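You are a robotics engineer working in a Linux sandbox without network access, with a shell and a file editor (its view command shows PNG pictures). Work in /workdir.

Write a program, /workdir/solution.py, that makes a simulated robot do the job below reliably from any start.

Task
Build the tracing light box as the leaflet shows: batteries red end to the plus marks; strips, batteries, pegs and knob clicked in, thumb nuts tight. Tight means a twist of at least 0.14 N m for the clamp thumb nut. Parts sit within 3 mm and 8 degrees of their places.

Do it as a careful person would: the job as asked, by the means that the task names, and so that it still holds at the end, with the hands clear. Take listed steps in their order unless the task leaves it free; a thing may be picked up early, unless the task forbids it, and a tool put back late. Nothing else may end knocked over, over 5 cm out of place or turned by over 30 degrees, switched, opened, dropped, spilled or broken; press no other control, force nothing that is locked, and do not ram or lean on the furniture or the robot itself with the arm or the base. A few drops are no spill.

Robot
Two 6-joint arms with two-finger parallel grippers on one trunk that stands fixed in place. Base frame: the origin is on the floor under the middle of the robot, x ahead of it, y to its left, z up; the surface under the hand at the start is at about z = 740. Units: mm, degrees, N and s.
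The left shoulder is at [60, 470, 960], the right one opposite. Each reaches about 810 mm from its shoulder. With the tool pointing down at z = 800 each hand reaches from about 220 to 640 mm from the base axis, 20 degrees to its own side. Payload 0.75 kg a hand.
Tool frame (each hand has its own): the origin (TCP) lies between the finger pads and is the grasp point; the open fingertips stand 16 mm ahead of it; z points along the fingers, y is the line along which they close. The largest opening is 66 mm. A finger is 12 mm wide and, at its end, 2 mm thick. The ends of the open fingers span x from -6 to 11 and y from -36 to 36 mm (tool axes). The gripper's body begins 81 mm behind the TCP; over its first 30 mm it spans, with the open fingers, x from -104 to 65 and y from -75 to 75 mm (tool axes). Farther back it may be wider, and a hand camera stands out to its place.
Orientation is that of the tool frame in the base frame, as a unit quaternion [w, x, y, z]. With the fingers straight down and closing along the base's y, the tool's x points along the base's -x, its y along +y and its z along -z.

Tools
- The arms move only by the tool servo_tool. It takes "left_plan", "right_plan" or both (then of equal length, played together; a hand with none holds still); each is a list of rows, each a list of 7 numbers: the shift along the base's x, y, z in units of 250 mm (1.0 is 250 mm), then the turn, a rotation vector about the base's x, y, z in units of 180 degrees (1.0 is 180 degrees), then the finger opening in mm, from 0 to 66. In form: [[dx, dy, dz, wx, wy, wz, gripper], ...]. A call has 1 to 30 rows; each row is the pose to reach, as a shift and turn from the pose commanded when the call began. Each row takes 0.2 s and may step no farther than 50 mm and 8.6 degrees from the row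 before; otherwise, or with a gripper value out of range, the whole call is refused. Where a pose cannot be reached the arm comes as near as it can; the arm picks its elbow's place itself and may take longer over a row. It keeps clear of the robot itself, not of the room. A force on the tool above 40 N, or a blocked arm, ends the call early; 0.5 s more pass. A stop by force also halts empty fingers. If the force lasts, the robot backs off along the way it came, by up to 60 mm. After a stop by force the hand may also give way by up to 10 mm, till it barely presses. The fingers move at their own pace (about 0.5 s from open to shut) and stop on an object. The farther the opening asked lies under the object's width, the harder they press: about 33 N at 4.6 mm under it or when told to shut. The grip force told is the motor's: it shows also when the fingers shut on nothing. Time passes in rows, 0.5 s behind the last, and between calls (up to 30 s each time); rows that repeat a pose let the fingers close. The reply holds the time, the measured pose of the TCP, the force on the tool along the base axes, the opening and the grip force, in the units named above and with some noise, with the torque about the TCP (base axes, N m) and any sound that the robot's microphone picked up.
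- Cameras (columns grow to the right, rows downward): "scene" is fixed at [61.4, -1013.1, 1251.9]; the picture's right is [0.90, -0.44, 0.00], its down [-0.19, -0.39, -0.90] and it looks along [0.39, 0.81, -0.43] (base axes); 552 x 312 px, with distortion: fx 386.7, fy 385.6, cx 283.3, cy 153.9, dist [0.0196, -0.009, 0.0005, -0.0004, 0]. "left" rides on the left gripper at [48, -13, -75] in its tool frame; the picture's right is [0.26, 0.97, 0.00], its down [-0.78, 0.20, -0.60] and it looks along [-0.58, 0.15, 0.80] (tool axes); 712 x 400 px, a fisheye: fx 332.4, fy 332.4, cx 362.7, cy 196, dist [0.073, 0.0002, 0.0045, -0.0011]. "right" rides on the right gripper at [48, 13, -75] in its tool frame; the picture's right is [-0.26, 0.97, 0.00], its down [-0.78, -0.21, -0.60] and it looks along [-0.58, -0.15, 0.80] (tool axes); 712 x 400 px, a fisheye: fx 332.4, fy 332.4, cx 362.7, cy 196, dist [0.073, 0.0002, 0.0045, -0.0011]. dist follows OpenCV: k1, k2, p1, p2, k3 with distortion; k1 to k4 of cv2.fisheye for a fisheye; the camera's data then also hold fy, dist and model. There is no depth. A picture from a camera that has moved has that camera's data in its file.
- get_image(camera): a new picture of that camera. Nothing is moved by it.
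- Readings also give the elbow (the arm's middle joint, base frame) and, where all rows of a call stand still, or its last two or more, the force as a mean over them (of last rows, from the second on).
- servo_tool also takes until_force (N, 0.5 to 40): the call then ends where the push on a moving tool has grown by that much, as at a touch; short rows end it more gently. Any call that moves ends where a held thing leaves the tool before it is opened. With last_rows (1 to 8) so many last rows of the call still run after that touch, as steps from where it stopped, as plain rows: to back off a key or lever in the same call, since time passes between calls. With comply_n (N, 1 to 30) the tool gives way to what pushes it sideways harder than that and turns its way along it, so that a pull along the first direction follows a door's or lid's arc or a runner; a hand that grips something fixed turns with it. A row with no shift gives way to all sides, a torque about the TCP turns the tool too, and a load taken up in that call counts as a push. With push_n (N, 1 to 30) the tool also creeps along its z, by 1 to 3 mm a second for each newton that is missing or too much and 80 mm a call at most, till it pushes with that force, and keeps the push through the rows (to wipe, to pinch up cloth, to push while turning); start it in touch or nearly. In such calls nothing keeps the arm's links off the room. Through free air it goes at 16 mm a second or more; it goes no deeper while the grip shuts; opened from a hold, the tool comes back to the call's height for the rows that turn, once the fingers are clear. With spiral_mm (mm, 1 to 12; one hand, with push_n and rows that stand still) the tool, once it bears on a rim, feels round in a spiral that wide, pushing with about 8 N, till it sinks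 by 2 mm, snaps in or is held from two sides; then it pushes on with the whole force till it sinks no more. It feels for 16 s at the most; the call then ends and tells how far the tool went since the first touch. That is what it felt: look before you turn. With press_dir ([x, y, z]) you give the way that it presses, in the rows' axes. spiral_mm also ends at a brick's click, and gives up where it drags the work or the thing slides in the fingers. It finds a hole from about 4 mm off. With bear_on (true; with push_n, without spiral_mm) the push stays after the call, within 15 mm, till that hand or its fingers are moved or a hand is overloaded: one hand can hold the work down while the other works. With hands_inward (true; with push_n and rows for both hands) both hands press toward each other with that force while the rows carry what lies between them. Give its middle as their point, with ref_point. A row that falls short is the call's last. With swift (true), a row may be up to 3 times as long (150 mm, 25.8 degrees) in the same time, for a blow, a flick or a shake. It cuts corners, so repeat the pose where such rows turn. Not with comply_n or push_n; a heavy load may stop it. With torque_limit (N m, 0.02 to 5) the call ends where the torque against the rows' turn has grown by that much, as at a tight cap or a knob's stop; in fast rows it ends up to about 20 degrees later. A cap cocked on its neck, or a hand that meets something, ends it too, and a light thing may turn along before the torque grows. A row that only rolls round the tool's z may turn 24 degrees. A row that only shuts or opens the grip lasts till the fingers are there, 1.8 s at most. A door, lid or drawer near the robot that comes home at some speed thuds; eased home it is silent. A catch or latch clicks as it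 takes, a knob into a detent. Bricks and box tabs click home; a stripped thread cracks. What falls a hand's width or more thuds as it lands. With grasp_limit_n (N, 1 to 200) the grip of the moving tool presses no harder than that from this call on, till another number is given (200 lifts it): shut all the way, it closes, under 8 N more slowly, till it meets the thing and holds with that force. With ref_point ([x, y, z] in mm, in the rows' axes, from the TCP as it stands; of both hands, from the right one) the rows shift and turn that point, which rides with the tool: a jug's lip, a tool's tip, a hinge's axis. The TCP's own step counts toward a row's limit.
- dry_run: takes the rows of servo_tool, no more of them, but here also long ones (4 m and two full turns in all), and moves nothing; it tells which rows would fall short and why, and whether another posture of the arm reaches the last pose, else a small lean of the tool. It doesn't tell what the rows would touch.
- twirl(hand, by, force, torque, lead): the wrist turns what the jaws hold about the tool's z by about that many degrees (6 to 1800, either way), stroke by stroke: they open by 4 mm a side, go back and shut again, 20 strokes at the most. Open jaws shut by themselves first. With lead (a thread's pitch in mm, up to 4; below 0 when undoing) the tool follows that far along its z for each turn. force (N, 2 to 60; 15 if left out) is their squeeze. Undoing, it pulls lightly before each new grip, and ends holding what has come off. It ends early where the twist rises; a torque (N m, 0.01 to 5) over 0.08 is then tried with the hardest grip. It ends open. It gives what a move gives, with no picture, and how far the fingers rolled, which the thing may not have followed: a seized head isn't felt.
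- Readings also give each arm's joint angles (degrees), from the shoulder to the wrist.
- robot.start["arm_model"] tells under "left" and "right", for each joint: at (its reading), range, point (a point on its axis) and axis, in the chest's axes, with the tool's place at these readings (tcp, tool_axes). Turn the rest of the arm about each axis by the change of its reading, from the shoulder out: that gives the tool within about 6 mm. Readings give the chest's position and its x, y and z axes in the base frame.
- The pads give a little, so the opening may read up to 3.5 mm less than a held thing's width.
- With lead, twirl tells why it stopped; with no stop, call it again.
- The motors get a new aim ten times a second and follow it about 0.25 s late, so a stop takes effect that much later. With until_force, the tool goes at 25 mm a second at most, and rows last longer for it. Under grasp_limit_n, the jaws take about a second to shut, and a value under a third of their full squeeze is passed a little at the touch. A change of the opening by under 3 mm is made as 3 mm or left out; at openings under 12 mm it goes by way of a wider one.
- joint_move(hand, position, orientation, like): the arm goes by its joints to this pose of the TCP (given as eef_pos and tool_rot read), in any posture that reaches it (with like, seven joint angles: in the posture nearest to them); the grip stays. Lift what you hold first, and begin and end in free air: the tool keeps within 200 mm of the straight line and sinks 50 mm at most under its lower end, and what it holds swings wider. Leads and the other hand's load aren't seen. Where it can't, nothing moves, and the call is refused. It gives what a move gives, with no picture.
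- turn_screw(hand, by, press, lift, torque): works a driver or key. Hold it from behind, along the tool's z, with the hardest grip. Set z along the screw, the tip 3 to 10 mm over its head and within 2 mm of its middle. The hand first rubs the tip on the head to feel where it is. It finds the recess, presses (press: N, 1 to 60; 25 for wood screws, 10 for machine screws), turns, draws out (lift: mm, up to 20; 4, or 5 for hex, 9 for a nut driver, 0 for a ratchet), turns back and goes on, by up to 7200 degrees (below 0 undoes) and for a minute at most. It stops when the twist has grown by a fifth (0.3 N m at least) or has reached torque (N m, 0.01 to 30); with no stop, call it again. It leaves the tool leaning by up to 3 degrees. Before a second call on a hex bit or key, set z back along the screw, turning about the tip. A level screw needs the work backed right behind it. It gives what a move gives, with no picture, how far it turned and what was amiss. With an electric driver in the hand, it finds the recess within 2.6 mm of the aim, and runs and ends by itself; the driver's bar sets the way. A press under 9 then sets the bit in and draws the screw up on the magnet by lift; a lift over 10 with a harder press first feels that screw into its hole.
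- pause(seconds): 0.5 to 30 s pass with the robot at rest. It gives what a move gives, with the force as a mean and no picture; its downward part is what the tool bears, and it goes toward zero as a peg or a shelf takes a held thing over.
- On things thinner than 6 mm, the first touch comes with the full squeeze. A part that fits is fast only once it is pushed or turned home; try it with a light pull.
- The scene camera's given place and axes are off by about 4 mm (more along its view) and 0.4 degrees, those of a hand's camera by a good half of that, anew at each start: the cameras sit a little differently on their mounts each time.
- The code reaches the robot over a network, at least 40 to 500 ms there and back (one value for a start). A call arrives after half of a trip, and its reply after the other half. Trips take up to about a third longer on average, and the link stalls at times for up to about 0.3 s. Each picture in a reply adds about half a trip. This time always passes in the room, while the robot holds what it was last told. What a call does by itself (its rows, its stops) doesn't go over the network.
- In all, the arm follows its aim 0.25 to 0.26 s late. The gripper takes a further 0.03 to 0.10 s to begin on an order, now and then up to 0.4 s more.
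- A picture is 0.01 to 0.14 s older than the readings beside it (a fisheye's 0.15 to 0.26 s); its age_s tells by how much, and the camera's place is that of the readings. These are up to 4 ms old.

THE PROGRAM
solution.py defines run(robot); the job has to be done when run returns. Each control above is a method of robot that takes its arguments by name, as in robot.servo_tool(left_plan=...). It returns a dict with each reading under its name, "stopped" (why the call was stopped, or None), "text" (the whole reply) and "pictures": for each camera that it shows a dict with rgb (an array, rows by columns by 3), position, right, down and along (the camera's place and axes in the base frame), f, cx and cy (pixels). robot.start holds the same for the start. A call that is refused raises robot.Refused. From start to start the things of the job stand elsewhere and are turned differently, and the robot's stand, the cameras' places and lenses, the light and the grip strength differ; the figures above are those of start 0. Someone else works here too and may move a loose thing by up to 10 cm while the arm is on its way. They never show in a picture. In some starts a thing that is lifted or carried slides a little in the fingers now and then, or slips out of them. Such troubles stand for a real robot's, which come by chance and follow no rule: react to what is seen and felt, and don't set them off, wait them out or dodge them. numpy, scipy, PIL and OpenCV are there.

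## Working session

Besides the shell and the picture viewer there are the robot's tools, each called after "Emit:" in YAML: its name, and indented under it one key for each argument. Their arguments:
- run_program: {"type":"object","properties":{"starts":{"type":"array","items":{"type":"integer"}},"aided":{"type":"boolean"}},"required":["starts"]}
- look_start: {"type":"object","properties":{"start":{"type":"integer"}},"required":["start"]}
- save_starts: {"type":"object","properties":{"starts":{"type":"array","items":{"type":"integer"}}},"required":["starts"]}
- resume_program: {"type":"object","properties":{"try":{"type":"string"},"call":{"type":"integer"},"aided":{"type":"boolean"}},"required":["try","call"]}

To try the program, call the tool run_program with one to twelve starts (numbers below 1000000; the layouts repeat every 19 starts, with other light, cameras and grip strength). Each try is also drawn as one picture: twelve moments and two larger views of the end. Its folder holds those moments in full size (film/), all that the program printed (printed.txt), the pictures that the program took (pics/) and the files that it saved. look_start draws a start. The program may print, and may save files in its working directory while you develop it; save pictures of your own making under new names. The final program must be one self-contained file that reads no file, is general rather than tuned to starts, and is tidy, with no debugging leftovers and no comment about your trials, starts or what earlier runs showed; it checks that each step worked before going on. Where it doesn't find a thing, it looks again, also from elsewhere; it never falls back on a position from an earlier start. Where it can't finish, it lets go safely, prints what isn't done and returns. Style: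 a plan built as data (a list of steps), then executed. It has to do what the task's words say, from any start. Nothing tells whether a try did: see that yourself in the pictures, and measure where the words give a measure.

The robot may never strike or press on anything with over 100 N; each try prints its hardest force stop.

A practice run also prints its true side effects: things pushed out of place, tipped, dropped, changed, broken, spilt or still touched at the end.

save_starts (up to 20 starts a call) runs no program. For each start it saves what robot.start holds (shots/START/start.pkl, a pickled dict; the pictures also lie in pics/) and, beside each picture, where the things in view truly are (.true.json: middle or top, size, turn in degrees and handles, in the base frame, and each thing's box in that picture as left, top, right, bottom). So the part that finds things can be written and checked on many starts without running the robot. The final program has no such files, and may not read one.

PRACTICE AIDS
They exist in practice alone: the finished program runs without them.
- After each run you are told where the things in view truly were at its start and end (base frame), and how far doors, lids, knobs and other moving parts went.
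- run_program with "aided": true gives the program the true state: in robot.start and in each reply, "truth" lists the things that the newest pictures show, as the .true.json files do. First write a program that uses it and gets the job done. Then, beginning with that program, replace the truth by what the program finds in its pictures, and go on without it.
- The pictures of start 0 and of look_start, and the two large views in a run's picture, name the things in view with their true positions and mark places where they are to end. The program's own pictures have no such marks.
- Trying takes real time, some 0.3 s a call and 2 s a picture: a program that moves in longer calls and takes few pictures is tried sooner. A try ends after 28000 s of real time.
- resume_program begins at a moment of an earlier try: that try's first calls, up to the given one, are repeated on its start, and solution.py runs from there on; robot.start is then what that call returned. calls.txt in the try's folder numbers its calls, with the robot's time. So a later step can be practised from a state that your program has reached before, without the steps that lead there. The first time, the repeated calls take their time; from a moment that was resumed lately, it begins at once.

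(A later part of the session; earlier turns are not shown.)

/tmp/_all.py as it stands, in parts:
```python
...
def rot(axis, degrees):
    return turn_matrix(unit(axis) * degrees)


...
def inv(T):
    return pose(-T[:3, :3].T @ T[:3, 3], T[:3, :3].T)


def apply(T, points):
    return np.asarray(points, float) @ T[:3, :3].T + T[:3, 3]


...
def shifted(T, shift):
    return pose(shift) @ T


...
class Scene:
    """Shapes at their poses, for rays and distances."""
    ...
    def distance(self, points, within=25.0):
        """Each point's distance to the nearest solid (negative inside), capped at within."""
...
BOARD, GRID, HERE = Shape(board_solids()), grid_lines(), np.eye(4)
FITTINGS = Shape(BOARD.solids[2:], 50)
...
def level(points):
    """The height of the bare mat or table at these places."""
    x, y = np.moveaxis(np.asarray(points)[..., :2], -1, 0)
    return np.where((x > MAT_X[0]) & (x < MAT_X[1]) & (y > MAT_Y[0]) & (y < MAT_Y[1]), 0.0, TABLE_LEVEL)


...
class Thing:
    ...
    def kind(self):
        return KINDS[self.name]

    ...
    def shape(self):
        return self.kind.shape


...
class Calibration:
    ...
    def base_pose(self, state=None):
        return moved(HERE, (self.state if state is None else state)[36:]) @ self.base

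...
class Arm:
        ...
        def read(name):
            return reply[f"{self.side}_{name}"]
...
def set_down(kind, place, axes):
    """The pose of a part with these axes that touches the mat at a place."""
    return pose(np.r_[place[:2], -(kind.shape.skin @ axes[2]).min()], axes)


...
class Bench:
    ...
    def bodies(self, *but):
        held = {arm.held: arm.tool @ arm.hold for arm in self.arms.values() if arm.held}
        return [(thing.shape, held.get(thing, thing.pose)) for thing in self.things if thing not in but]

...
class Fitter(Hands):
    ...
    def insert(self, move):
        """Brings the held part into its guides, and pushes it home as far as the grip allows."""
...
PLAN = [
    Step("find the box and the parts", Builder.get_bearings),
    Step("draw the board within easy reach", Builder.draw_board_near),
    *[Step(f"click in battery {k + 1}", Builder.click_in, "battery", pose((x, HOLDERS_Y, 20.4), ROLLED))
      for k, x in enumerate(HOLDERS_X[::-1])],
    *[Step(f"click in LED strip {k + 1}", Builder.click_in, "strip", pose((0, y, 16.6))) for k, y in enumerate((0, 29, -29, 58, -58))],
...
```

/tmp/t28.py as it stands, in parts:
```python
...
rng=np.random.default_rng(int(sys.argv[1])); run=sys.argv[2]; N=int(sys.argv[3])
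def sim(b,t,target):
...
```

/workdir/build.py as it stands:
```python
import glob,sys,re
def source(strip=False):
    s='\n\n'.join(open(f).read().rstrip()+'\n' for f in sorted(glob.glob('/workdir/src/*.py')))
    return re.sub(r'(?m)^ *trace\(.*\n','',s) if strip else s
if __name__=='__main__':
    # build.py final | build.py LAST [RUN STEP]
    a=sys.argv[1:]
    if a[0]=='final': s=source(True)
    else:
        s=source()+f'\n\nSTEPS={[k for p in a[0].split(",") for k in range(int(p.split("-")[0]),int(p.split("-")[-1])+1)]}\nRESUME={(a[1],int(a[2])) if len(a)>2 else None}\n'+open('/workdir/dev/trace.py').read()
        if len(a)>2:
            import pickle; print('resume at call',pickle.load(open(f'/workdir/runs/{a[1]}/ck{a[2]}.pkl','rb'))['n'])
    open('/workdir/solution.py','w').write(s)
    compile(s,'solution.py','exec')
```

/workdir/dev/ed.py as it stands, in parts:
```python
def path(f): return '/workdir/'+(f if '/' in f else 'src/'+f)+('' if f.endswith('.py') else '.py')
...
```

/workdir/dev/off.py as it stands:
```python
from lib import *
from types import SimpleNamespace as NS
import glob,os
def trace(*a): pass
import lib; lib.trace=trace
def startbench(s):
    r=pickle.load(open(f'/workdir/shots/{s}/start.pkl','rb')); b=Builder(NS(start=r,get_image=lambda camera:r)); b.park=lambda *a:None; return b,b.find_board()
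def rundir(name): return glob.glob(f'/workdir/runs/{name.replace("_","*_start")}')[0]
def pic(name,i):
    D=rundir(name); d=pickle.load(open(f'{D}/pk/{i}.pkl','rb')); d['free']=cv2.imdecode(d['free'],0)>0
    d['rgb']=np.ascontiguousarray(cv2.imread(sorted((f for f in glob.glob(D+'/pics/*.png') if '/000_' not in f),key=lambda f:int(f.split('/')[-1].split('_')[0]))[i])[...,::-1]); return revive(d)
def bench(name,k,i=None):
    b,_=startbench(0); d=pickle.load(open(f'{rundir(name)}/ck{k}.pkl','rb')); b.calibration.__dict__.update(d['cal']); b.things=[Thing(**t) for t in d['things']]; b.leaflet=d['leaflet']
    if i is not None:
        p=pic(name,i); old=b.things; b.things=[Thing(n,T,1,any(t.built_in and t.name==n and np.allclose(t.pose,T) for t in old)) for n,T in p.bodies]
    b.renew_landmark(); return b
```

```bash
cd /workdir; cat src/i_find.py
```

```text
# ----------------------------------------------------------------------------------------------
# Finding the parts
# ----------------------------------------------------------------------------------------------

CELL = 2.0
MAP_X, MAP_Y = np.arange(-250, 290, CELL), np.arange(-640, 520, CELL)
MAP = np.dstack(np.meshgrid(MAP_X, MAP_Y, indexing="ij"))
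LEAFLET = Shape([block((-3, 0), (-210, 210), (0, 297), "white"), block((-1, 120), (-205, 205), (0, 60), "white")], 50)
LEAFLET_LEAN = 20


def paint_images(picture):
    """For each paint, how much each pixel looks like it, from 0 to 1, judged against what lies around."""
    rgb = picture.image
    r, g, b = np.moveaxis(rgb, -1, 0)
    top = np.maximum(np.maximum(r, g), b) + 8
    ruddy, yellow = (r - g) / top, (g - b) / top
    rows, columns = top.shape
    pixels = np.dstack(np.meshgrid(np.arange(1.5, columns, 4), np.arange(1.5, rows, 4)))
    _, solid, normal = (scene := Scene([(BOARD, HERE)])).cast(picture.pose[:3, 3], picture.rays(pixels).reshape(-1, 3))
    behind = scene.looks(solid, normal)[0].reshape(pixels.shape[:2])

    def whole(small):
        return cv2.resize(small.astype(np.float32), (columns, rows))

    def table_mean(image):
        use = ((behind == PAINT["table"]) & picture.free[1::4, 1::4] & (np.abs(yellow[1::4, 1::4] - 0.15) < 0.17)).astype(np.float32)
        return whole(cv2.GaussianBlur(use * image[1::4, 1::4], (0, 0), 9) / (cv2.GaussianBlur(use, (0, 0), 9) + 1e-6))
    mat, wood = whole(behind == PAINT["mat"]), whole(ndimage.binary_dilation(behind == PAINT["wood"]))
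    table = whole(behind == PAINT["table"])
    warm = table * np.maximum(table_mean(ruddy + yellow), 0.07) + wood * (1 - table) * 0.3 + (1 - table) * (1 - wood) * 0.4
    least = np.maximum(0.16 + 0.16 * wood, table * (table_mean(ruddy) + 0.1))
    on_rack = ((solid == RACK) & (normal[:, 2] > 0.7)).reshape(behind.shape)
    bare = on_rack & picture.free[1::4, 1::4] & (ruddy[1::4, 1::4] > 0)
    if bare.sum() > 20:
        rack = whole(ndimage.binary_dilation(on_rack))
        warm += rack * (np.clip(np.quantile((ruddy + yellow)[1::4, 1::4][bare], 0.4), 0.07, 0.3) - warm)
        least += rack * (np.clip(np.median(ruddy[1::4, 1::4][bare]) + 0.08, 0.16, 0.32) - least)
    pale = ramp((ruddy + yellow) / warm, 0.75, 0.45) * ramp(ruddy, -0.11, -0.05)
    glare = mat * (1 - wood) * ramp(g, 205, 235) * ramp(ruddy, -0.04, 0)
    orange = np.maximum(ramp(ruddy - least, 0, 0.09) * ramp(yellow, 0.08, 0.16) * ramp(yellow - ruddy, 0.16, 0.08),
                        mat * (1 - wood) * ramp(r, 195, 220) * ramp(ruddy, 0.01, 0.05) * ramp(yellow, 0.07, 0.12) * ramp(yellow, 0.42, 0.34))
    burnt_out = mat * (1 - wood) * ramp(np.minimum(r, g), 205, 230) * ramp(yellow, 0.03, 0.08)
    return dict(
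        blue=ramp(yellow, -0.1, -0.2),
        red=ramp(ruddy, 0.3, 0.5) * ramp(yellow, 0.16, 0.08),
        orange=np.maximum(orange, burnt_out * cv2.dilate(cv2.blur(orange, (2, 2)), np.ones((13, 13)))),
        brass=np.maximum(ramp(yellow - 0.1 * (1 - mat), 0.17, 0.28) * ramp(yellow - ruddy, 0.06, 0.16), 0.6 * glare),
        black=(ramp(top, 165, 120) * ramp(np.maximum(np.abs(ruddy), np.abs(ruddy + yellow)) - 0.2 * ramp(top, 80, 40), 0.2, 0.1)
               * ramp(ruddy, -0.15, -0.09)),
        led=ramp(yellow - table * table_mean(yellow), 0.04, 0.12) * ramp(ruddy, 0.14, 0.08) * ramp(ruddy, -0.1, -0.05) * ramp(g, 120, 160),
        white=pale * ramp(top, 115, 160), grey=pale * ramp(top, 60, 90))


def likeness(picture, paints, pixels):
    """How much the picture looks like any of these paints at the pixels."""
    if picture.paints is None:
        picture.paints = {name: (255 * image).astype(np.uint8) for name, image in paint_images(picture).items()}
    grid = np.asarray(pixels, np.float32).reshape(len(pixels), -1, 2)
    found = [cv2.remap(picture.paints[name], grid[..., 0], grid[..., 1], cv2.INTER_LINEAR) for name in paints]
    return np.max(found, axis=0).reshape(pixels.shape[:-1]) / 255


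def height_map(bodies):
    """The level of the broad surfaces of these bodies over the map's cells."""
    scene, heights = Scene(bodies), np.full(MAP.shape[:2], TABLE_LEVEL, np.float32)
    for middle, reach in zip(scene.middle, scene.extent):
        if min(reach[:2]) > 8:
            under = np.ix_(np.abs(MAP_X - middle[0]) <= reach[0], np.abs(MAP_Y - middle[1]) <= reach[1])
            heights[under] = np.maximum(heights[under], middle[2] + reach[2])
    return heights


HEIGHTS = height_map([(BOARD, HERE)])


def paint_map(pictures, paints, heights):
    """How much each cell of the map, at these heights, looks like the paints, and whether it was seen."""
    ground = np.dstack([MAP, heights])
    total, weight = np.zeros(heights.shape), np.zeros(heights.shape)
    for picture in pictures:
        eye = picture.pose[:3, 3]
        near = tuple(slice(*np.searchsorted(axis, (at - 2 * eye[2], at + 2 * eye[2]))) for axis, at in zip((MAP_X, MAP_Y), eye))
        if ground[near].size:
            pixels, ray = picture.project(ground[near]), ground[near] - eye
            steep = picture.shows(pixels) * ramp(-unit(ray)[..., 2], 0.45, 0.95) ** 2 * (250 / np.linalg.norm(ray, axis=2)) ** 2
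            total[near] += steep * likeness(picture, paints, pixels)
            weight[near] += steep
    return (total / np.maximum(weight, 1e-3)).astype(np.float32), (weight > 0.01).astype(np.float32)


def find_leaflet(pictures):
    """The pose of the leaflet's stand, by its lower edge."""
    pale, seen = paint_map(pictures, ("grey",), np.full(MAP.shape[:2], TABLE_LEVEL))
    pale = (pale - 0.4) * seen * (MAP[..., 0] > MAT_X[1])
    grid, best = np.dstack(np.meshgrid(np.arange(-50, 51), np.arange(-120, 121), indexing="ij")) * CELL, (0, None)
    for yaw in range(-16, 17, 2):
        x, y = np.moveaxis(grid @ rot(Z, yaw)[:2, :2], -1, 0)
        template = ((np.abs(y) < 208) & (np.abs(x) < 20)) * np.sign(x) - ((np.abs(np.abs(y) - 220) < 12) & (x > 0) & (x < 20))
        _, score, _, (j, i) = cv2.minMaxLoc(cv2.filter2D(pale, -1, template.astype(np.float32), borderType=cv2.BORDER_CONSTANT))
        if score > best[0]:
            best = score, pose((MAP_X[i], MAP_Y[j], TABLE_LEVEL), rot(Z, yaw) @ rot(Y, LEAFLET_LEAN))
    return best[1] if best[0] > 500 else None


def candidates(kind, pictures, heights, allowed):
    """Places and headings, best first, where the pictures show a patch of the kind's size and paints."""
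    length, width, tall = np.ptp(kind.shape.skin @ kind.rests[0][0].T, axis=0)
    patch, seen = paint_map(pictures, [name for name in kind.paints if name != "grey"], heights + kind.raised + 0.7 * tall)
    half = int(np.hypot(length, width) / 2 / CELL) + 12
    grid = np.dstack(np.meshgrid(*[np.arange(-half, half + 1) * CELL] * 2, indexing="ij"))
    responses, yaws = [], np.arange(0, 180, 6) if max(length, width) > 40 else np.arange(0, 180, 45)
    for yaw in yaws:
        out = (np.abs(grid @ rot(Z, yaw)[:2, :2]) - (length / 2, width / 2)).max(2)
        inner, ring = (cv2.filter2D(patch, -1, k) / np.maximum(cv2.filter2D(seen, -1, k), least) for mask, least in
                       ((out < -0.5, 0.7), ((out > 5) & (out < 15), 0.3)) for k in [(mask / mask.sum()).astype(np.float32)])
        responses.append(inner - 1.3 * ring)
    best = np.max(responses, axis=0) * allowed
    peaks = np.argwhere((best == ndimage.maximum_filter(best, 7)) & (best > 0.17))
    return [(np.r_[MAP[i, j], heights[i, j] + kind.raised], yaws[np.argmax([r[i, j] for r in responses])])
            for i, j in sorted(peaks, key=lambda peak: -best[tuple(peak)])]


def evidence(kind, T, views):
    """How well the colours in the views bear out a part at this pose (up to 1), and the shift that they suggest."""
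    score, shift, weight = 0.0, np.zeros(3), 0.0
    for picture, others in views:
        outline = picture.project(apply(T, kind.shape.skin))
        scale = picture.focal[0] / norm(T[:3, 3] - picture.pose[:3, 3])
        step = max(np.sqrt(cv2.contourArea(cv2.convexHull(outline.astype(np.float32))) / 350), 0.9)
        margin = int(max((7 if kind.shape.size < 20 else 4) * scale / step, 2))
        low = np.maximum(outline.min(0) - margin * step, 0)
        high = np.minimum(outline.max(0) + margin * step, picture.free.shape[::-1])
        if (high - low < 2 * step).any():
            continue
        pixels = np.dstack(np.meshgrid(np.arange(low[0], high[0], step), np.arange(low[1], high[1], step)))
        hull = np.zeros(pixels.shape[:2], np.uint8)
        cv2.fillConvexPoly(hull, cv2.convexHull(np.round((outline - low) / step).astype(np.int32)), 1)
        pixels = pixels[(cv2.dilate(hull, np.ones((2 * margin + 1,) * 2, np.uint8)) > 0) & picture.shows(pixels)]
        scene = Scene([(kind.shape, T)] + others)
        _, solid, normal = scene.cast(picture.pose[:3, 3], picture.rays(pixels))
        paint, own = scene.looks(solid, normal)[0], (solid >= 0) & (solid < scene.first[1])
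        painted = np.isin(paint, [PAINT[name] for name in kind.paints])
        counted = own & (painted | (normal[:, 2] > 0.7) & (paint == PAINT["alloy"]))
        if counted.sum() > 10:
            inside = likeness(picture, kind.paints, pixels)
            for name in {"blue", "red"} & set(kind.paints):
                inside = np.where(paint == PAINT[name], likeness(picture, [name], pixels), inside)
            around = ~own & ~painted & ~np.isin(paint, (PAINT["alloy"], PAINT["hole"]))
            outside = likeness(picture, [name for name in kind.paints if name not in ("led", "grey")], pixels)
            sharp = counted.sum() * (step / scale) ** 2 * min(scale, 2.5) ** 2
            score += sharp * (inside[counted].sum() - 0.7 * outside[around].sum()) / counted.sum()
            share = np.where(own | around, outside, 0) + 1e-6
            middles = picture.on_level(np.array([pixels[own].mean(0), share @ pixels / share.sum()]), T[2, 3])
            shift += sharp * (middles[1] - middles[0])
            weight += sharp
    return score / max(weight, 1e-9), shift / max(weight, 1e-9)


def marked(kind, T, views):
    """How well the views show a small part's LEDs or hole where this pose has them, from -1 to 1; 0 if hidden."""
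    shape = kind.shape
    marks = np.flatnonzero(np.isin(shape.paint, (PAINT["led"], PAINT["hole"])))
    if len(marks) == 0 or shape.size > 60:
        return 0.0
    leds = shape.paint[marks[0]] == PAINT["led"]
    votes = [0.0]
    for (picture, others), face in itertools.product(views, BOTH):
        eye = picture.pose[:3, 3]
        sharp = face * unit(eye - T[:3, 3]) @ T[:3, 2] * picture.focal[0] / norm(eye - T[:3, 3])
        if sharp < 0.3:
            continue
        height = (shape.high if face > 0 else shape.low)[2] * Z
        spots = shape.middle[marks] * (1, 1, 0) if leds else 1.6 * COMPASS
        points = apply(T, np.vstack([spots, spots + (5, 0, 0) if leds else 6.5 * COMPASS]) + height)
        depth = Scene([(shape, T)] + others).cast(eye, unit(points - eye))[0]
        pixels = picture.project(points)
        clear = (picture.shows(pixels) & (depth > np.linalg.norm(points - eye, axis=1) - 1.5)).reshape(2, -1).all(0)
        if clear.sum() >= 3:
            spot, side = picture.colours(pixels).reshape(2, -1, 3)[:, clear] + 10
            contrast = (np.median(side[:, 2] / side[:, 1] - spot[:, 2] / spot[:, 1]) / 0.05 if leds
                        else (1 - spot.mean() / side.mean()) / 0.1)
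            there = abs(shape.middle[marks[0], 2] + face * shape.half[marks[0], 2] - height[2]) < 1
            votes.append((np.clip(contrast - 1, -1, 1) if there else np.clip(1 - contrast, -1, 0)) * min(sharp, 1))
    return float(np.clip(max(votes) + min(votes), -1, 1))


def lying_spread(place, lift, lean, turn):
    return np.diag(np.array([place, place, lift, lean, lean, turn], float) ** 2)


def askew(kind, T):
    """By how many degrees a part is off the nearest of the ways in which it lies on a level surface."""
    if kind.round:
        return min(abs(angle(T[:3, 2], Z) - angle(s * axes[:, 2], Z)) for axes, _ in kind.rests for s in BOTH)
    return min(angle(T[2, :3], s * axes[2]) for axes, _ in kind.rests for s in BOTH)


def set_down(kind, place, axes):
    """The pose of a part with these axes that touches the mat at a place."""
    return pose(np.r_[place[:2], -(kind.shape.skin @ axes[2]).min()], axes)


def settled(kind, T):
    """The pose nearest to this one in which a part lies on the bare mat or table."""
    ups = np.array([T[:3, :3] @ (axes[2] @ twin) for axes, _ in kind.rests for twin in kind.twins])
    up = ups[ups[:, 2].argmax()]
    return shifted(set_down(kind, T[:3, 3], rot(np.cross(up, Z), angle(up, Z)) @ T[:3, :3]), level(T[:3, 3]) * Z)


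def off_fittings(points):
    """How far these points stay from what stands on the board, seen from above; below 0 if any lies over it."""
    return Scene([(FITTINGS, HERE)]).distance(np.c_[points[:, :2], level(points) + 2], 5).min()


def lying_flat(kind, T):
    """The pose nearest to this one in which a part lies flat on its rails, the mat or the table; None if it must lean."""
    flat, small = settled(kind, T), kind.shape.size < 20
    if kind.raised:
        railed = shifted(flat, (kind.raised - level(T[:3, 3])) * Z)
        under = RAILS[Scene([(kind.shape, railed)]).distance(RAILS + Z, 1) < 0] - T[:3, 3]
        if len(under):
            return railed if (under @ COMPASS.T).max(0).min() > 5 else None
    outline = apply(T, kind.shape.skin * (0.9 if small else 1.1))
    return flat if np.ptp(level(outline)) == 0 and off_fittings(outline) > (-1 if small else 2) else None


def worth_of(kind, fit, views):
    """How well the views bear out a fit. Glare has no edges; a large part has its colour even where it is ill placed;
    on the pale fittings, a strip needs its LEDs to be seen."""
    marks = marked(kind, fit.pose, views)
    return (evidence(kind, fit.pose, views)[0] + 0.6 * fit.match + 0.25 * marks - 0.003 * askew(kind, fit.pose)
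            - (0.14 if kind.pitch else 0.03) * (fit.pose[2, 2] < -0.7)
            - 0.3 * ramp(fit.match, 0.12, 0.03) - 0.5 * ramp(fit.match, 0.45, 0.25) * (kind.shape.size > 60)
            - 0.55 * (kind.pitch and marks < 0.3 and off_fittings(fit.pose[None, :3, 3]) < 2))


def led_slip(kind, T, views):
    """By how many whole LEDs a strip lies farther along than this pose has it; None if the views show no row of them."""
    leds = kind.shape.middle[kind.shape.paint == PAINT["led"]]
    places = np.arange(-5, len(leds) + 5)
    spots = leds[0] + kind.pitch * places[:, None] * X
    points = apply(T, np.vstack([spots + way * kind.pitch / 2 * X for way in (0, -1, 1)]))
    votes, lit = np.zeros(len(places)), False
    for picture, others in views:
        eye, pixels = picture.pose[:3, 3], picture.project(points)
        depth = Scene(others).cast(eye, unit(points - eye))[0]
        sharp = unit(eye - points) @ T[:3, 2] * picture.focal[0] / np.linalg.norm(points - eye, axis=1)
        clear = (picture.shows(pixels) & (depth > np.linalg.norm(points - eye, axis=1) - 1.5) & (sharp > 0.3)).reshape(3, -1).all(0)
        colours = picture.colours(pixels).reshape(3, -1, 3) + 10
        blue = colours[..., 2] / colours[..., 1]
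        contrast = np.where(clear, np.minimum(blue[1], blue[2]) - blue[0], 0)
        usual = np.sort(contrast)[-3]
        if usual > 0.06:
            votes, lit = votes + clear * np.clip(3 * contrast / usual - 1, -1, 1), True
    slips = np.arange(-5, 6)
    scores = [votes[(places >= slip) & (places < slip + len(leds))].sum() - 0.3 * abs(slip) for slip in slips]
    return slips[np.argmax(scores)] if lit else None


def fit_part(kind, views, guess, spread, reaches, tries=40):
    """Fits a part. A strip may seem to fit farther along itself, so its LEDs are counted, or else its ends sought."""
    def farther(fit, by):
        return fit_body(views, kind.shape, fit.pose @ pose(by * kind.pitch * X), spread, (8, 3), None, 12)

    def merit(fit):
        return fit.match + 0.6 * evidence(kind, fit.pose, views)[0]
    best = fit_body(views, kind.shape, guess, spread, reaches, None, tries)
    slip = led_slip(kind, best.pose, views) if kind.pitch else 0
    if slip is not None:
        return farther(best, slip) if slip else best
    for way in BOTH:
        for _ in range(5):
            other = farther(best, way)
            if merit(other) < merit(best) + 0.04:
                break
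            best = other
    return best


def fit_near(kind, guess, views):
    """Fits a part that lies much as guessed, flat if it can. A large one may be farther off, and may lie on other parts."""
    flat, size = lying_flat(kind, guess), kind.shape.size
    turn, fits = 3 if size > 20 else 8, []
    for place, reaches in [(2.5, (16, 7, 3)), (7, (40, 16, 7, 3))][:1 + (size > 60)]:
        if flat is not None:
            spread = lying_spread(place, 0.6, min(1.5, 45 / size), turn)
            fit = fit_part(kind, views, flat if askew(kind, guess) < 15 or size > 60 else guess, spread, reaches)
            fits.append((fit.match + (fit.match > 0.45), fit))
        if flat is None or size > 60:
            fit = fit_part(kind, views, guess, lying_spread(place, place, 5, turn), reaches)
            fits.append((fit.match, fit))
    return best_of(fits)[1]


def best_of(accounts):
    return max(accounts, key=lambda account: account[0])


def identify(kind, spot, yaw, views):
    """Accounts of a part lying near a spot, in the likeliest of the ways it can lie: the worth and the fit of each."""
    guesses, long = [], kind.shape.size > 20
    for rest, (axes, period) in enumerate(kind.rests):
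        for turn in yaw + np.arange(0, max(period, 1), 180 if long else 30):
            lying = rot(Z, turn) @ axes
            points = kind.shape.skin @ lying.T
            T = pose(spot - np.r_[(points.min(0) + points.max(0))[:2] / 2, points[:, 2].min()], lying)
            score, shift = evidence(kind, T, views[:2])
            guess = score, T, rest
            if not long:
                guess = max(guess, (evidence(kind, shifted(T, shift), views[:2])[0], shifted(T, shift), rest), key=lambda g: g[0])
            guesses.append(guess)
    for socket, turn in itertools.product(kind.sockets, (0,) if kind.round else range(0, 180, 20)):
        if norm((socket - spot)[:2]) < 12:
            guesses.append((evidence(kind, pose(socket, rot(Z, turn)), views[:2])[0], pose(socket, rot(Z, turn)), -1))
    guesses.sort(key=lambda guess: -guess[0])
    tried, accounts = [], []
    for score, T, rest in guesses:
        if tried and (score < max(0.1, guesses[0][0] - 0.3) or tried.count(rest) >= (2 if long else 3)):
            continue
        tried.append(rest)
        flat = not kind.raised and lying_flat(kind, T) is not None
        place, lift, lean = (0.6, 0.6, 1.5) if rest < 0 else (2, 0.8, 1.5) if flat else (2, 4, 7)
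        fit = fit_part(kind, views, T, lying_spread(place * (1 + long), lift, lean, 6 if long else 12), (10, 4), 24)
        accounts.append((worth_of(kind, fit, views) + 0.12 * (rest < 0), fit))
    return accounts


def best_views(pictures, point, size, others, count=3):
    """Those of the pictures that show most of what lies about a point."""
    around = np.vstack([point + size * COMPASS, point])
    merits = []
    for picture in pictures:
        ray = point - picture.pose[:3, 3]
        merits.append(picture.shows(picture.project(around)).mean() ** 2 * ramp(-unit(ray)[2], 0.1, 0.8) / norm(ray))
    return [(pictures[k], others) for k in np.argsort(merits)[::-1][:count] if merits[k] > 0.1 * max(merits)]


def search(wanted, pictures, bodies, heights, allowed):
    """The parts that the pictures show besides the given bodies; wanted: so many of each of some like kinds."""
    found, failures, total, like = [], 0, sum(wanted.values()), KINDS[next(iter(wanted))]
    for spot, yaw in candidates(like, pictures, heights, allowed):
        others = bodies + [(KINDS[name].shape, fit.pose) for _, name, fit in map(best_of, found)]
        if Scene(others).distance(spot + np.array([5 * Z, 11 * Z])).min() < 1.5:
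            continue
        views = best_views(pictures, spot + (0, 0, 5), like.shape.size, others)
        accounts = [(worth, name, fit) for name in wanted for worth, fit in [best_of(identify(KINDS[name], spot, yaw, views))]]
        worth, name, fit = best_of(accounts)
        if worth > 0.62 and (Scene(others).distance(apply(fit.pose, KINDS[name].shape.skin)) < -1.2).mean() < 0.15 + 0.2 * bool(like.sockets):
            found.append(accounts)
        else:
            failures += 1 if fit.match > 0.1 else 0.25
        if sum(best_of(accounts)[0] > 1.0 for accounts in found) >= total or len(found) + failures >= total + 7:
            break
    found = sorted(found, key=lambda accounts: -best_of(accounts)[0])[:total]
    names = [k for k, count in enumerate(wanted.values()) for _ in range(count)]
    choice = max(set(itertools.permutations(names, len(found))), key=lambda c: sum(a[k][0] for a, k in zip(found, c)))
    return [Thing(name, fit.pose, worth) for worth, name, fit in (accounts[k] for accounts, k in zip(found, choice))]
```

```bash
cd /workdir; cat > dev/unused.py <<'EOF'
import ast,sys,collections
sys.path.insert(0,'/workdir'); import build
s=build.source(True); tree=ast.parse(s)
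loads=collections.Counter(); attr_loads=collections.Counter(); kw=collections.Counter()
for n in ast.walk(tree):
    if isinstance(n,ast.Name) and isinstance(n.ctx,ast.Load): loads[n.id]+=1
    if isinstance(n,ast.Attribute) and isinstance(n.ctx,ast.Load): attr_loads[n.attr]+=1
for n in tree.body:
    names=[]
    if isinstance(n,(ast.FunctionDef,ast.ClassDef)): names=[n.name]
    elif isinstance(n,ast.Assign): names=[m.id for t in n.targets for m in ast.walk(t) if isinstance(m,ast.Name)]
    elif isinstance(n,(ast.Import,ast.ImportFrom)): names=[a.asname or a.name for a in n.names]
    for k in names:
        if not loads[k] and k!='run': print('top unused',k)
    if isinstance(n,ast.ClassDef):
        for m in n.body:
            ks=[m.name] if isinstance(m,ast.FunctionDef) else [m.target.id] if isinstance(m,ast.AnnAssign) else [t.id for t in m.targets] if isinstance(m,ast.Assign) else []
            for k in ks:
                if not attr_loads[k] and not k.startswith('__'): print('member unused',n.name,k)
for n in ast.walk(tree):
    if isinstance(n,ast.Attribute) and isinstance(n.ctx,ast.Store) and not attr_loads[n.attr]: print('attr never read',n.attr,n.lineno)
    if isinstance(n,ast.FunctionDef):
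        used={m.id for m in ast.walk(n) if isinstance(m,ast.Name) and isinstance(m.ctx,ast.Load)}
        for m in ast.walk(n):
            if isinstance(m,ast.Name) and isinstance(m.ctx,ast.Store) and m.id not in used and m.id!='_': print('local unused',n.name,m.id,m.lineno)
        for a in n.args.args:
            if a.arg not in used and a.arg!='self': print('arg unused',n.name,a.arg)
# defaults never overridden
calls=collections.defaultdict(list)
for n in ast.walk(tree):
    if isinstance(n,ast.Call): calls[getattr(n.func,'attr',getattr(n.func,'id',None))].append(n)
for c in ast.walk(tree):
    if isinstance(c,ast.FunctionDef) and c.args.defaults and c.name!='__init__':
        args=[a.arg for a in c.args.args if a.arg!='self']
        for i,a in enumerate(args):
            if i>=len(args)-len(c.args.defaults) and not any(len(k.args)>i or any(isinstance(x,ast.Starred) for x in k.args) or any(w.arg==a for w in k.keywords) for k in calls[c.name]): print('default never given',c.name,a)
print(len(s.splitlines()),'lines; longest',sorted(map(len,s.splitlines()))[-8:], 'over 140:',sum(len(l)>140 for l in s.splitlines()),'over 130:',sum(len(l)>130 for l in s.splitlines()))
EOF
python dev/unused.py; grep -n "\.told\|\.wrench\|\.edges\|\.scaled\|\.solid\b\|\.reply" src/*.py dev/trace.py | cut -c1-170; cat /tmp/s1.txt /tmp/s2.txt
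```

```text
attr never read body 179
attr never read wrench 880
attr never read solid 467
attr never read scaled 467
default never given block axes
default never given best_views count
default never given shows border
default never given room within
2648 lines; longest [140, 141, 142, 143, 147, 148, 152, 157] over 140: 7 over 130: 39
src/d_see.py:35:        self.told = pose(data["position"], u @ v)
src/d_see.py:36:        self.pose = self.told
src/d_see.py:89:        solid, scaled, tangent = shape.edges(apply(inv(T), eye))
src/d_see.py:117:        self.local, self.solid, self.scaled = local[keep][good], solid[good], scaled[keep][good]
src/g_arm.py:46:        self.joints, self.opening, self.reply = joints, read("opening"), reply
src/g_arm.py:47:        self.told = pose(read("eef_pos"), Rotation.from_quat(np.roll(read("tool_rot"), -1)).as_matrix())
src/g_arm.py:48:        self.wrench = np.r_[read("contact_force"), read("ft_torque")]
src/g_arm.py:57:        return self.calibration.tool(self.side, self.joints, self.told)
src/g_arm.py:78:        miss = self.told[:3, 3] - links(self.side, self.joints)[0][:3, 3]
src/g_arm.py:118:            text = self.reply["text"]
src/g_arm.py:119:            self.halt = text if self.reply["stopped"] or "out of reach" in text else ""
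src/k_world.py:49:        picture.reading, arm.cast = (arm.side, arm.joints, arm.told), picture.cast
dev/trace.py:28:    elif what in('feel','push','slide','drag'): log(what,'%.0f'%a[2],-a[0].miss(a[1]),'F%.0f'%a[0].wrench[2*(what!='slide')],a[0].opening)
   FAIL 2 battery [ 93. -19.   7.] z [ 0. 10.  0.] x [  0.   0. -10.] room 5.4 X [ 93. -19.   7.]
2 battery 1 / 50 G LG G LG LG G G LG G G LG G G G G G G G G G LG G LG G G G G LG LG G G LG G G G G G G LG LG G G G G G X G G G G 17s
2 battery 0 / 50 G LG G LG G G LG G G G LG LG LG G G LG G G LG LG G G G G LG LG G G G LG G G G G LG G G G G G G G G G LG G G LG G LG 21s
```

```bash
cd /workdir; cat dev/trace.py
```

```text
import pickle,os,glob,time as _time,traceback
np.set_printoptions(precision=1,suppress=True,linewidth=200)
PICS=[]; LOG=open('log.txt','w',buffering=1); STATE={}
def said(r): return ' '.join(l for l in r['text'].split('\n') if l and not l.startswith(('left_','right_','chest','time','truth','left joints allow','right joints allow','stops so far')))[:170]
class Rec:
    def __init__(s,robot,offset=0): s.r=robot; s.start=robot.start; s.Refused=robot.Refused; s.n=offset; s.t=robot.start['time']
    def __getattr__(s,n):
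        f=getattr(s.r,n)
        def g(**k):
            try: r=f(**k)
            except s.Refused as e: log('REFUSED',n,str(e)[:150]); raise
            s.n+=1; s.t=r.get('time',s.t)
            if n!='get_image' and said(r) or 'heard' in r['text']: log('  >',said(r))
            return r
        return g
def log(*a): r=STATE['robot']; print(f'{r.t:.0f}#{r.n}',*a,file=LOG)
def lie(t): return f'{t.name} {t.pose[:3,3]} t{angle(t.pose[:3,2],Z):.0f} w{t.worth:.2f}'+' AMB'*t.ambiguous
def note(p,name,T,text): p.held=(name,T); p.note=text; return f'p{PICS.index(p) if p in PICS else -1} m{p.match:.2f}'
def trace(what,*a):
    if what=='register':
        a[0].match=a[1].match
        if not a[0].registered: log('NOREG p%d %.2f n%d'%(PICS.index(a[0]) if a[0] in PICS else -1,a[1].match,a[1].count))
    elif what in('refit','relocate'): log(what,lie(a[0]),note(a[1],a[0].name,a[0].pose,f'{what} {a[0].worth:.2f}'),*a[2:])
    elif what=='held':
        arm,fit,p,slid=a; g=gap(arm.hold,inv(p.pose@inv(arm.calibration.mount(arm.side)))@fit.pose); log('held %.2f'%fit.match,g,'SLID'*slid,note(p,arm.held.name,fit.pose,'held %.2f'%fit.match),'o',arm.opening)
    elif what=='move':
        t,m=a; log('move',lie(t),None if m is None else f'{m.arm.side} c{m.cost:.1f} tilt{tilt_of(m.start@m.grip):.0f}/{tilt_of(m.end@m.grip):.0f} w{m.width} j{m.jaws[0]:.0f}/{m.jaws[1]:.0f} tip{apply(m.grip,TIP)}'+('' if m.lying is None else f' LAY{m.lying[:2,3]} t{angle(m.lying[:3,2],Z):.0f} lean{askew(t.kind,m.end):.0f} on{m.onward:.0f}'))
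    elif what in('feel','push','slide','drag'): log(what,'%.0f'%a[2],-a[0].miss(a[1]),'F%.0f'%a[0].wrench[2*(what!='slide')],a[0].opening)
    elif what=='inspect': log(what,np.array(a[2]),'w%.2f f%.2f'%(a[0].worth,a[3]),note(a[1],a[0].name,a[0].pose,'insp %.2f'%a[0].worth))
    elif what=='nut': log(what,a[0].pose[:3,3],'w%.2f f%.2f'%(a[0].worth,a[2]),note(a[1],'nut',a[0].pose,'nut'))
    elif what=='stroke':
        if a[1]: log('held back')
    elif what=='tipped':
        if any(a[0]): log(what,(-30,-15,15,30)[a[0].index(True)])
    elif what=='way':
        if a[0]<0: log(what,'%.1f'%a[0],a[1])
    elif what=='astray': log(what,np.array(a[0]))
    elif what=='stock': log(what,'missing',a[0].missing(),'weak',[lie(t) for t in a[0].things if t.worth<.95 and not t.built_in])
    else: log(what,*a)
def keep(b,k):
    pickle.dump(dict(cal=b.calibration.__dict__,things=[t.__dict__ for t in b.things],duds=[t.__dict__ for t in b.duds],leaflet=b.leaflet,home=b.home,n=b.robot.n,arms={s:dict(command=a.command,jaws=a.jaws,anchored=a.anchored) for s,a in b.arms.items()}),open(f'ck{k}.pkl','wb'))
def restore(b,f):
    d=pickle.load(open(f,'rb')); b.calibration.__dict__.update(d['cal']); b.things=[Thing(**t) for t in d['things']]; b.duds=[Thing(**t) for t in d['duds']]; b.leaflet=d['leaflet']; b.home=d['home']; b.robot.n=d['n']
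    for s,a in b.arms.items(): a.__dict__.update(d['arms'][s])
    b.renew_landmark()
_look=Bench.photo
def _l(s,arm):
    p=_look(s,arm)
    for q in filter(None,PICS[-45:-30]): q.paints=None
    PICS.append(p); p.time=s.robot.t; p.call=s.robot.n; p.bodies=[(t.name,t.pose) for t in s.things]
    p.match=0
    return p
Bench.photo=_l
def dump(b):
    os.makedirs('pk',exist_ok=True)
    for i,p in enumerate(PICS):
        if p is not None:
            d=dict(p.__dict__); d['image']=d['paints']=None; d['free']=cv2.imencode('.png',d['free'].astype(np.uint8))[1]; d['rgb']=None; pickle.dump(d,open(f'pk/{i}.pkl','wb')); PICS[i]=None
def run(robot):
    robot=STATE['robot']=Rec(robot); b=Builder(robot); first=0; out=[]
    if RESUME: first=RESUME[1]; restore(b,glob.glob(f'/workdir/runs/{RESUME[0]}/ck{first}.pkl')[0])
    try:
        for k,step in list(enumerate(PLAN))[first:]:
            if k not in STEPS: continue
            keep(b,k); log('=====',k,step.title); t0=robot.t; trouble=carry_out(b,step); dump(b)
            if trouble: print('FAILED',k,step.title,trouble); break
        else: print('done')
    except Exception: log(traceback.format_exc()); print('CRASH',traceback.format_exc()[-300:])
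    finally: dump(b)
```

```bash
cd /workdir; sleep 560; cat /tmp/s1.txt /tmp/s2.txt | cut -c1-150; grep -n "told\|\.edges\|\.solid\b\|\.body\b" dev/*.py lib.py | cut -c1-120
```

```text
   FAIL 2 battery [ 93. -19.   7.] z [ 0. 10.  0.] x [  0.   0. -10.] room 5.4 X [ 93. -19.   7.]
2 battery 1 / 50 G LG G LG LG G G LG G G LG G G G G G G G G G LG G LG G G G G LG LG G G LG G G G G G G LG LG G G G G G X G G G G 17s
5 battery 0 / 50 G G G G G G G G LG LG G G G G G LG G G G G G G LG G LG G G G LG G LG G G G G G G LG G G G G G G G G LG G G G 15s
6 strip 0 / 50 LLG LG LG G G LLG LG LG LLG LG LLG G LG G LG LLG LLG LG LG LG LLG G LG LG LG LG G LG G G G LG LLG LG LLG LLG G G LG LLG LG LLG LLG G DL
10 strip 0 / 50 LLG G G G LLG G LG LG LLG LG G LG LG LLG LG DLG G LG LLG G LG LG LG G G LG LLG LLG LLG G LG LLG G LG G LG LG DLG LG LLG LLG G G G G LG
   FAIL 14 nut [ 91. -37.   6.] z [ 0.  0. 10.] x [10.  2.  0.] room 0.5 X [ 91. -37.   6.]
14 nut 1 / 50 G LG G G LLG LLG LG G LLG LG LLG LLG G LG G LLG LG LLG LLG LLG LG G LLG LLG LG LG LG LG LLG LG LG LLG G LG LG G LG LLG LLG X LG G LG LG 
17 nut 0 / 50 G LLG G LLG LLG LG LG LLG LLG LLG LLG G LLG G LG G LG G LG G LLG LLG G LG LG LLG G G G LLG G LG LLG G LLG G G LLG LG G G LG LG LG LG LG 
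18 round peg 0 / 50 LG LG LG LG LG LG G LG LG G G LG G LG LG LG G LG LG LG G LG LG LG LG LG G G LG G LG LG G LG DLG LG LG LG G LG G LG G LG LG G G LG 
19 flat peg 0 / 50 G G G G G G LG LG G G LG G DLG LG LG G LG LG LG G LG G LG LG G G LG LG LG G G LG LG G G DLG G G LG G LG LG G LG LG G G LG LG LG 63s
20 flat peg 0 / 50 G LG LG LG G LG G LG LG LG LG G LG G LG G LG LG LG LG G LG LG LG LG LG LG G LG G LG G LG LG LG LG G G LG LG LG LG LG LG LG LG LG LG
21 knob 0 / 50 LLG LG G LG LLG LG LG LG G LLG G LG LG LG LLG G G G LLG LG LLG LLG LLG G G LG G LG LLG LLG G LG LG LLG LG G LLG LG LG LLG LLG LG LG LLG
2 battery 0 / 50 G LG G LG G G LG G G G LG LG LG G G LG G G LG LG G G G G LG LG G G G LG G G G G LG G G G G G G G G G LG G G LG G LG 21s
5 battery 0 / 50 LG G G G G G G LG G G G LG G G G G G G G G G G LG G G G G G LG G LG G G G G G LG LG LG G G G G G G G LG LG LG G 21s
6 strip 0 / 50 LLG LLG LLG LG LLG LLG LG LG LLG G LG LLG LLG LLG LLG LLG LG LLG LLG LLG LLG LLG G LG LLG LG LLG G LLG G LG LG LG DLLG LG LLG LLG LLG L
10 strip 0 / 50 G DLLG G LG LG LLG LG LLG LG LLG LG LLG G LLG LLG G LLG LG G G LG LLG DLG LLG G LLG DDLLG DLG LG LG LLG G G LLG LLG LLG G LG LG LLG LG
   FAIL 14 nut [134. -21.   6.] z [ 0.  0. 10.] x [-6.  8.  0.] room 30.0 X [134. -21.   6.]
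14 nut 1 / 50 LG LG G LG LLG LLG LLG LG G LLG G G LLG LG G G LG LLG LLG LG LG LLG LG LLG LLG LLG LG LG LG X LLG LLG G LLG LG G LG G LG G LG G LG LLG G
17 nut 0 / 50 G LLG LLG G LLG LLG LLG G LLG G G LLG LG G LG LLG G LLG LLG LG LLG LG G LG LG G G LG LG LLG G LG LLG G G LG G LLG LG LG LLG LG G LLG G L
   FAIL 18 round peg [ 93. -17.   6.] z [  0.  -0. -10.] x [10.  0.  0.] room 7.2 X [ 93. -17.   6.]
   FAIL 18 round peg [131. -38.   6.] z [-5.  8.  0.] x [ -0.   0. -10.] room 30.0 X [131. -38.   6.]
   FAIL 18 round peg [ 88. -27.   6.] z [-10.   1.   0.] x [ -0.   0. -10.] room 1.8 X [ 88. -27.   6.]
18 round peg 3 / 50 LG LG LG G LG LG LG G LG G LG G LG LG LG LG LG LG LG LG G LG LG G LG LG LG G X LG LG LG DLG LG LG LG LG LG X DLG LG LG X DDDLG LG 
   FAIL 19 flat peg [  89. -113.    4.] z [-10.  -1.   0.] x [ -0.  -0. -10.] room 2.7 X [  89. -113.    4.]
19 flat peg 1 / 50 LG LG LG LG LG LG LG LG LG LG LG G LG LG LG LG LG LG LG LG LG LG LG LG LG DLG LG LG LG LG LG LG LG X LG LG LG LG G G G LG LG LG G L
   FAIL 20 flat peg [93. 34.  3.] z [-4.  9.  0.] x [ -0.   0. -10.] room 2.8 X [93. 34.  3.]
20 flat peg 1 / 50 G LG G G LG G LG G G G G LG G LG LG LG LG DDLLG LG G LG X LG LG LG LG LG G LG LG G LG LG LG G G LG G G G LG LG LG LLG LG LG LG G LG
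   FAIL 21 knob [126. -17.  11.] z [ 7. -7.  0.] x [  0.  -0. -10.] room 30.0 X [126. -17.  11.]
dev/dimfit.py:16:                J[:,:len(names)]=np.stack([(Jp*(dm[e.solid]+e.scaled*dh[e.solid])).sum(1)/.01 for dm,dh
dev/t_find.py:8:        p=Picture(r['pictures'][h]); p.side=h; p.joints=np.delete(r[h+'_joint angles'],2); p.tool=p.told
dev/unused.py:8:for n in tree.body:
dev/unused.py:16:        for m in n.body:
lib.py:16:        so,u,t=s.edges(apply(inv(T),eye)); P=apply(T,s.points(so,u)); px=pic.project(P); ok=pic.shows(px); P=P
```

```bash
cd /workdir; cat > /tmp/t29.py <<'EOF'
import sys; sys.argv=['',0,'',0]
exec(open('/tmp/t28.py').read().split('for step in')[0])
for run in ('037_109','037_77','037_66'):
  for step in (2,6,14,18,19,21):
    b=bench(run,step); st=PLAN[step]; base=b.calibration.base.copy(); leaflet=b.leaflet.copy()
    t=[t for t in b.things if t.name==st.part and not t.built_in][0]; t0=time.time(); out=[]
    others=Scene([(FITTINGS,HERE)]+b.bodies(t))
    for n in range(8):
        while True:
            xy=rng.uniform((82,-130),(104,40)); axes=t.kind.rests[rng.integers(len(t.kind.rests))][0]
            T=set_down(t.kind,np.r_[xy,0],rot(Z,rng.uniform(0,360))@axes); o=apply(T,t.shape.skin)
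            if level(o).min()==0 and others.distance(o,30).min()>0.3: break
        res=[]
        for by in (0,40):
            b.calibration.base=shifted(base,by*X); b.leaflet=shifted(leaflet,by*X)
            t.pose=T; t.laid=[]; ok,log=sim(b,t,st.place); res.append(log)
            if ok: break
        out.append('>'.join(res))
    b.calibration.base=base
    print(run,inv(b.calibration.base_pose())[:2,3],step,st.part,' '.join(out),'%.0fs'%(time.time()-t0),flush=True)
EOF
timeout 570 ./py /tmp/t29.py
```

```text
037_109 [473.  19.] 2 battery LG LG LG LG X>LG LG X>LG X>X 10s
037_109 [473.  18.] 6 strip X>X X>LG X>X X>X X>X LLG LLG X>X 22s
037_109 [473.  19.] 14 nut LLG LG DG X>X LLG X>DLG LLG X>X 22s
037_109 [473.  19.] 18 round peg LG X>X LG X>X DLG X>X X>DDLG X>DDLG 36s
037_109 [473.  20.] 19 flat peg DLG X>X X>X X>X DLG LG X>DLG X>LG 20s
037_109 [471.  20.] 21 knob X>X X>X X>X X>LG X>X X>DLLG LLG X>DG 27s
037_77 [469. -25.] 2 battery DLG X>X LG LG X>LG X>LG LG LG 12s
037_77 [468. -25.] 6 strip X>DLLG X>X X>X LG X>X X>X DG LLG 20s
037_77 [469. -25.] 14 nut X>LG X>X DLLG X>DG X>X LG LG LG 21s
037_77 [469. -27.] 18 round peg X>X LG X>DDLG LG X>DLG X>X X>X X>DLG 34s
037_77 [469. -25.] 19 flat peg X>X X>DLG DLG LG X>DDLG X>DDLG X>X X>DDG 45s
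037_77 [467. -25.] 21 knob DLLG DLLG LG G X>X X>LG LLG X>DLG 26s
037_66 [467. 137.] 2 battery DLG DLG LG X>LG LG DLG DLG LG 13s
037_66 [466. 136.] 6 strip X>X DX>DDX X>X X>X X>X X>X X>DX X>X 15s
037_66 [467. 137.] 14 nut X>LG LG LG X>LLG X>X DLG X>G X>DG 19s
037_66 [457. 138.] 18 round peg DX>DDLG DLG DX>DDX DLG DX>DLG X>LG DX>DLG DLG 38s
037_66 [455. 139.] 19 flat peg X>X LG X>LG DDG DLG LG X>X DDLG 18s
037_66 [454. 140.] 21 knob X>G X>G X>DX DLLG LG X>DX DX>X X>G 24s
```

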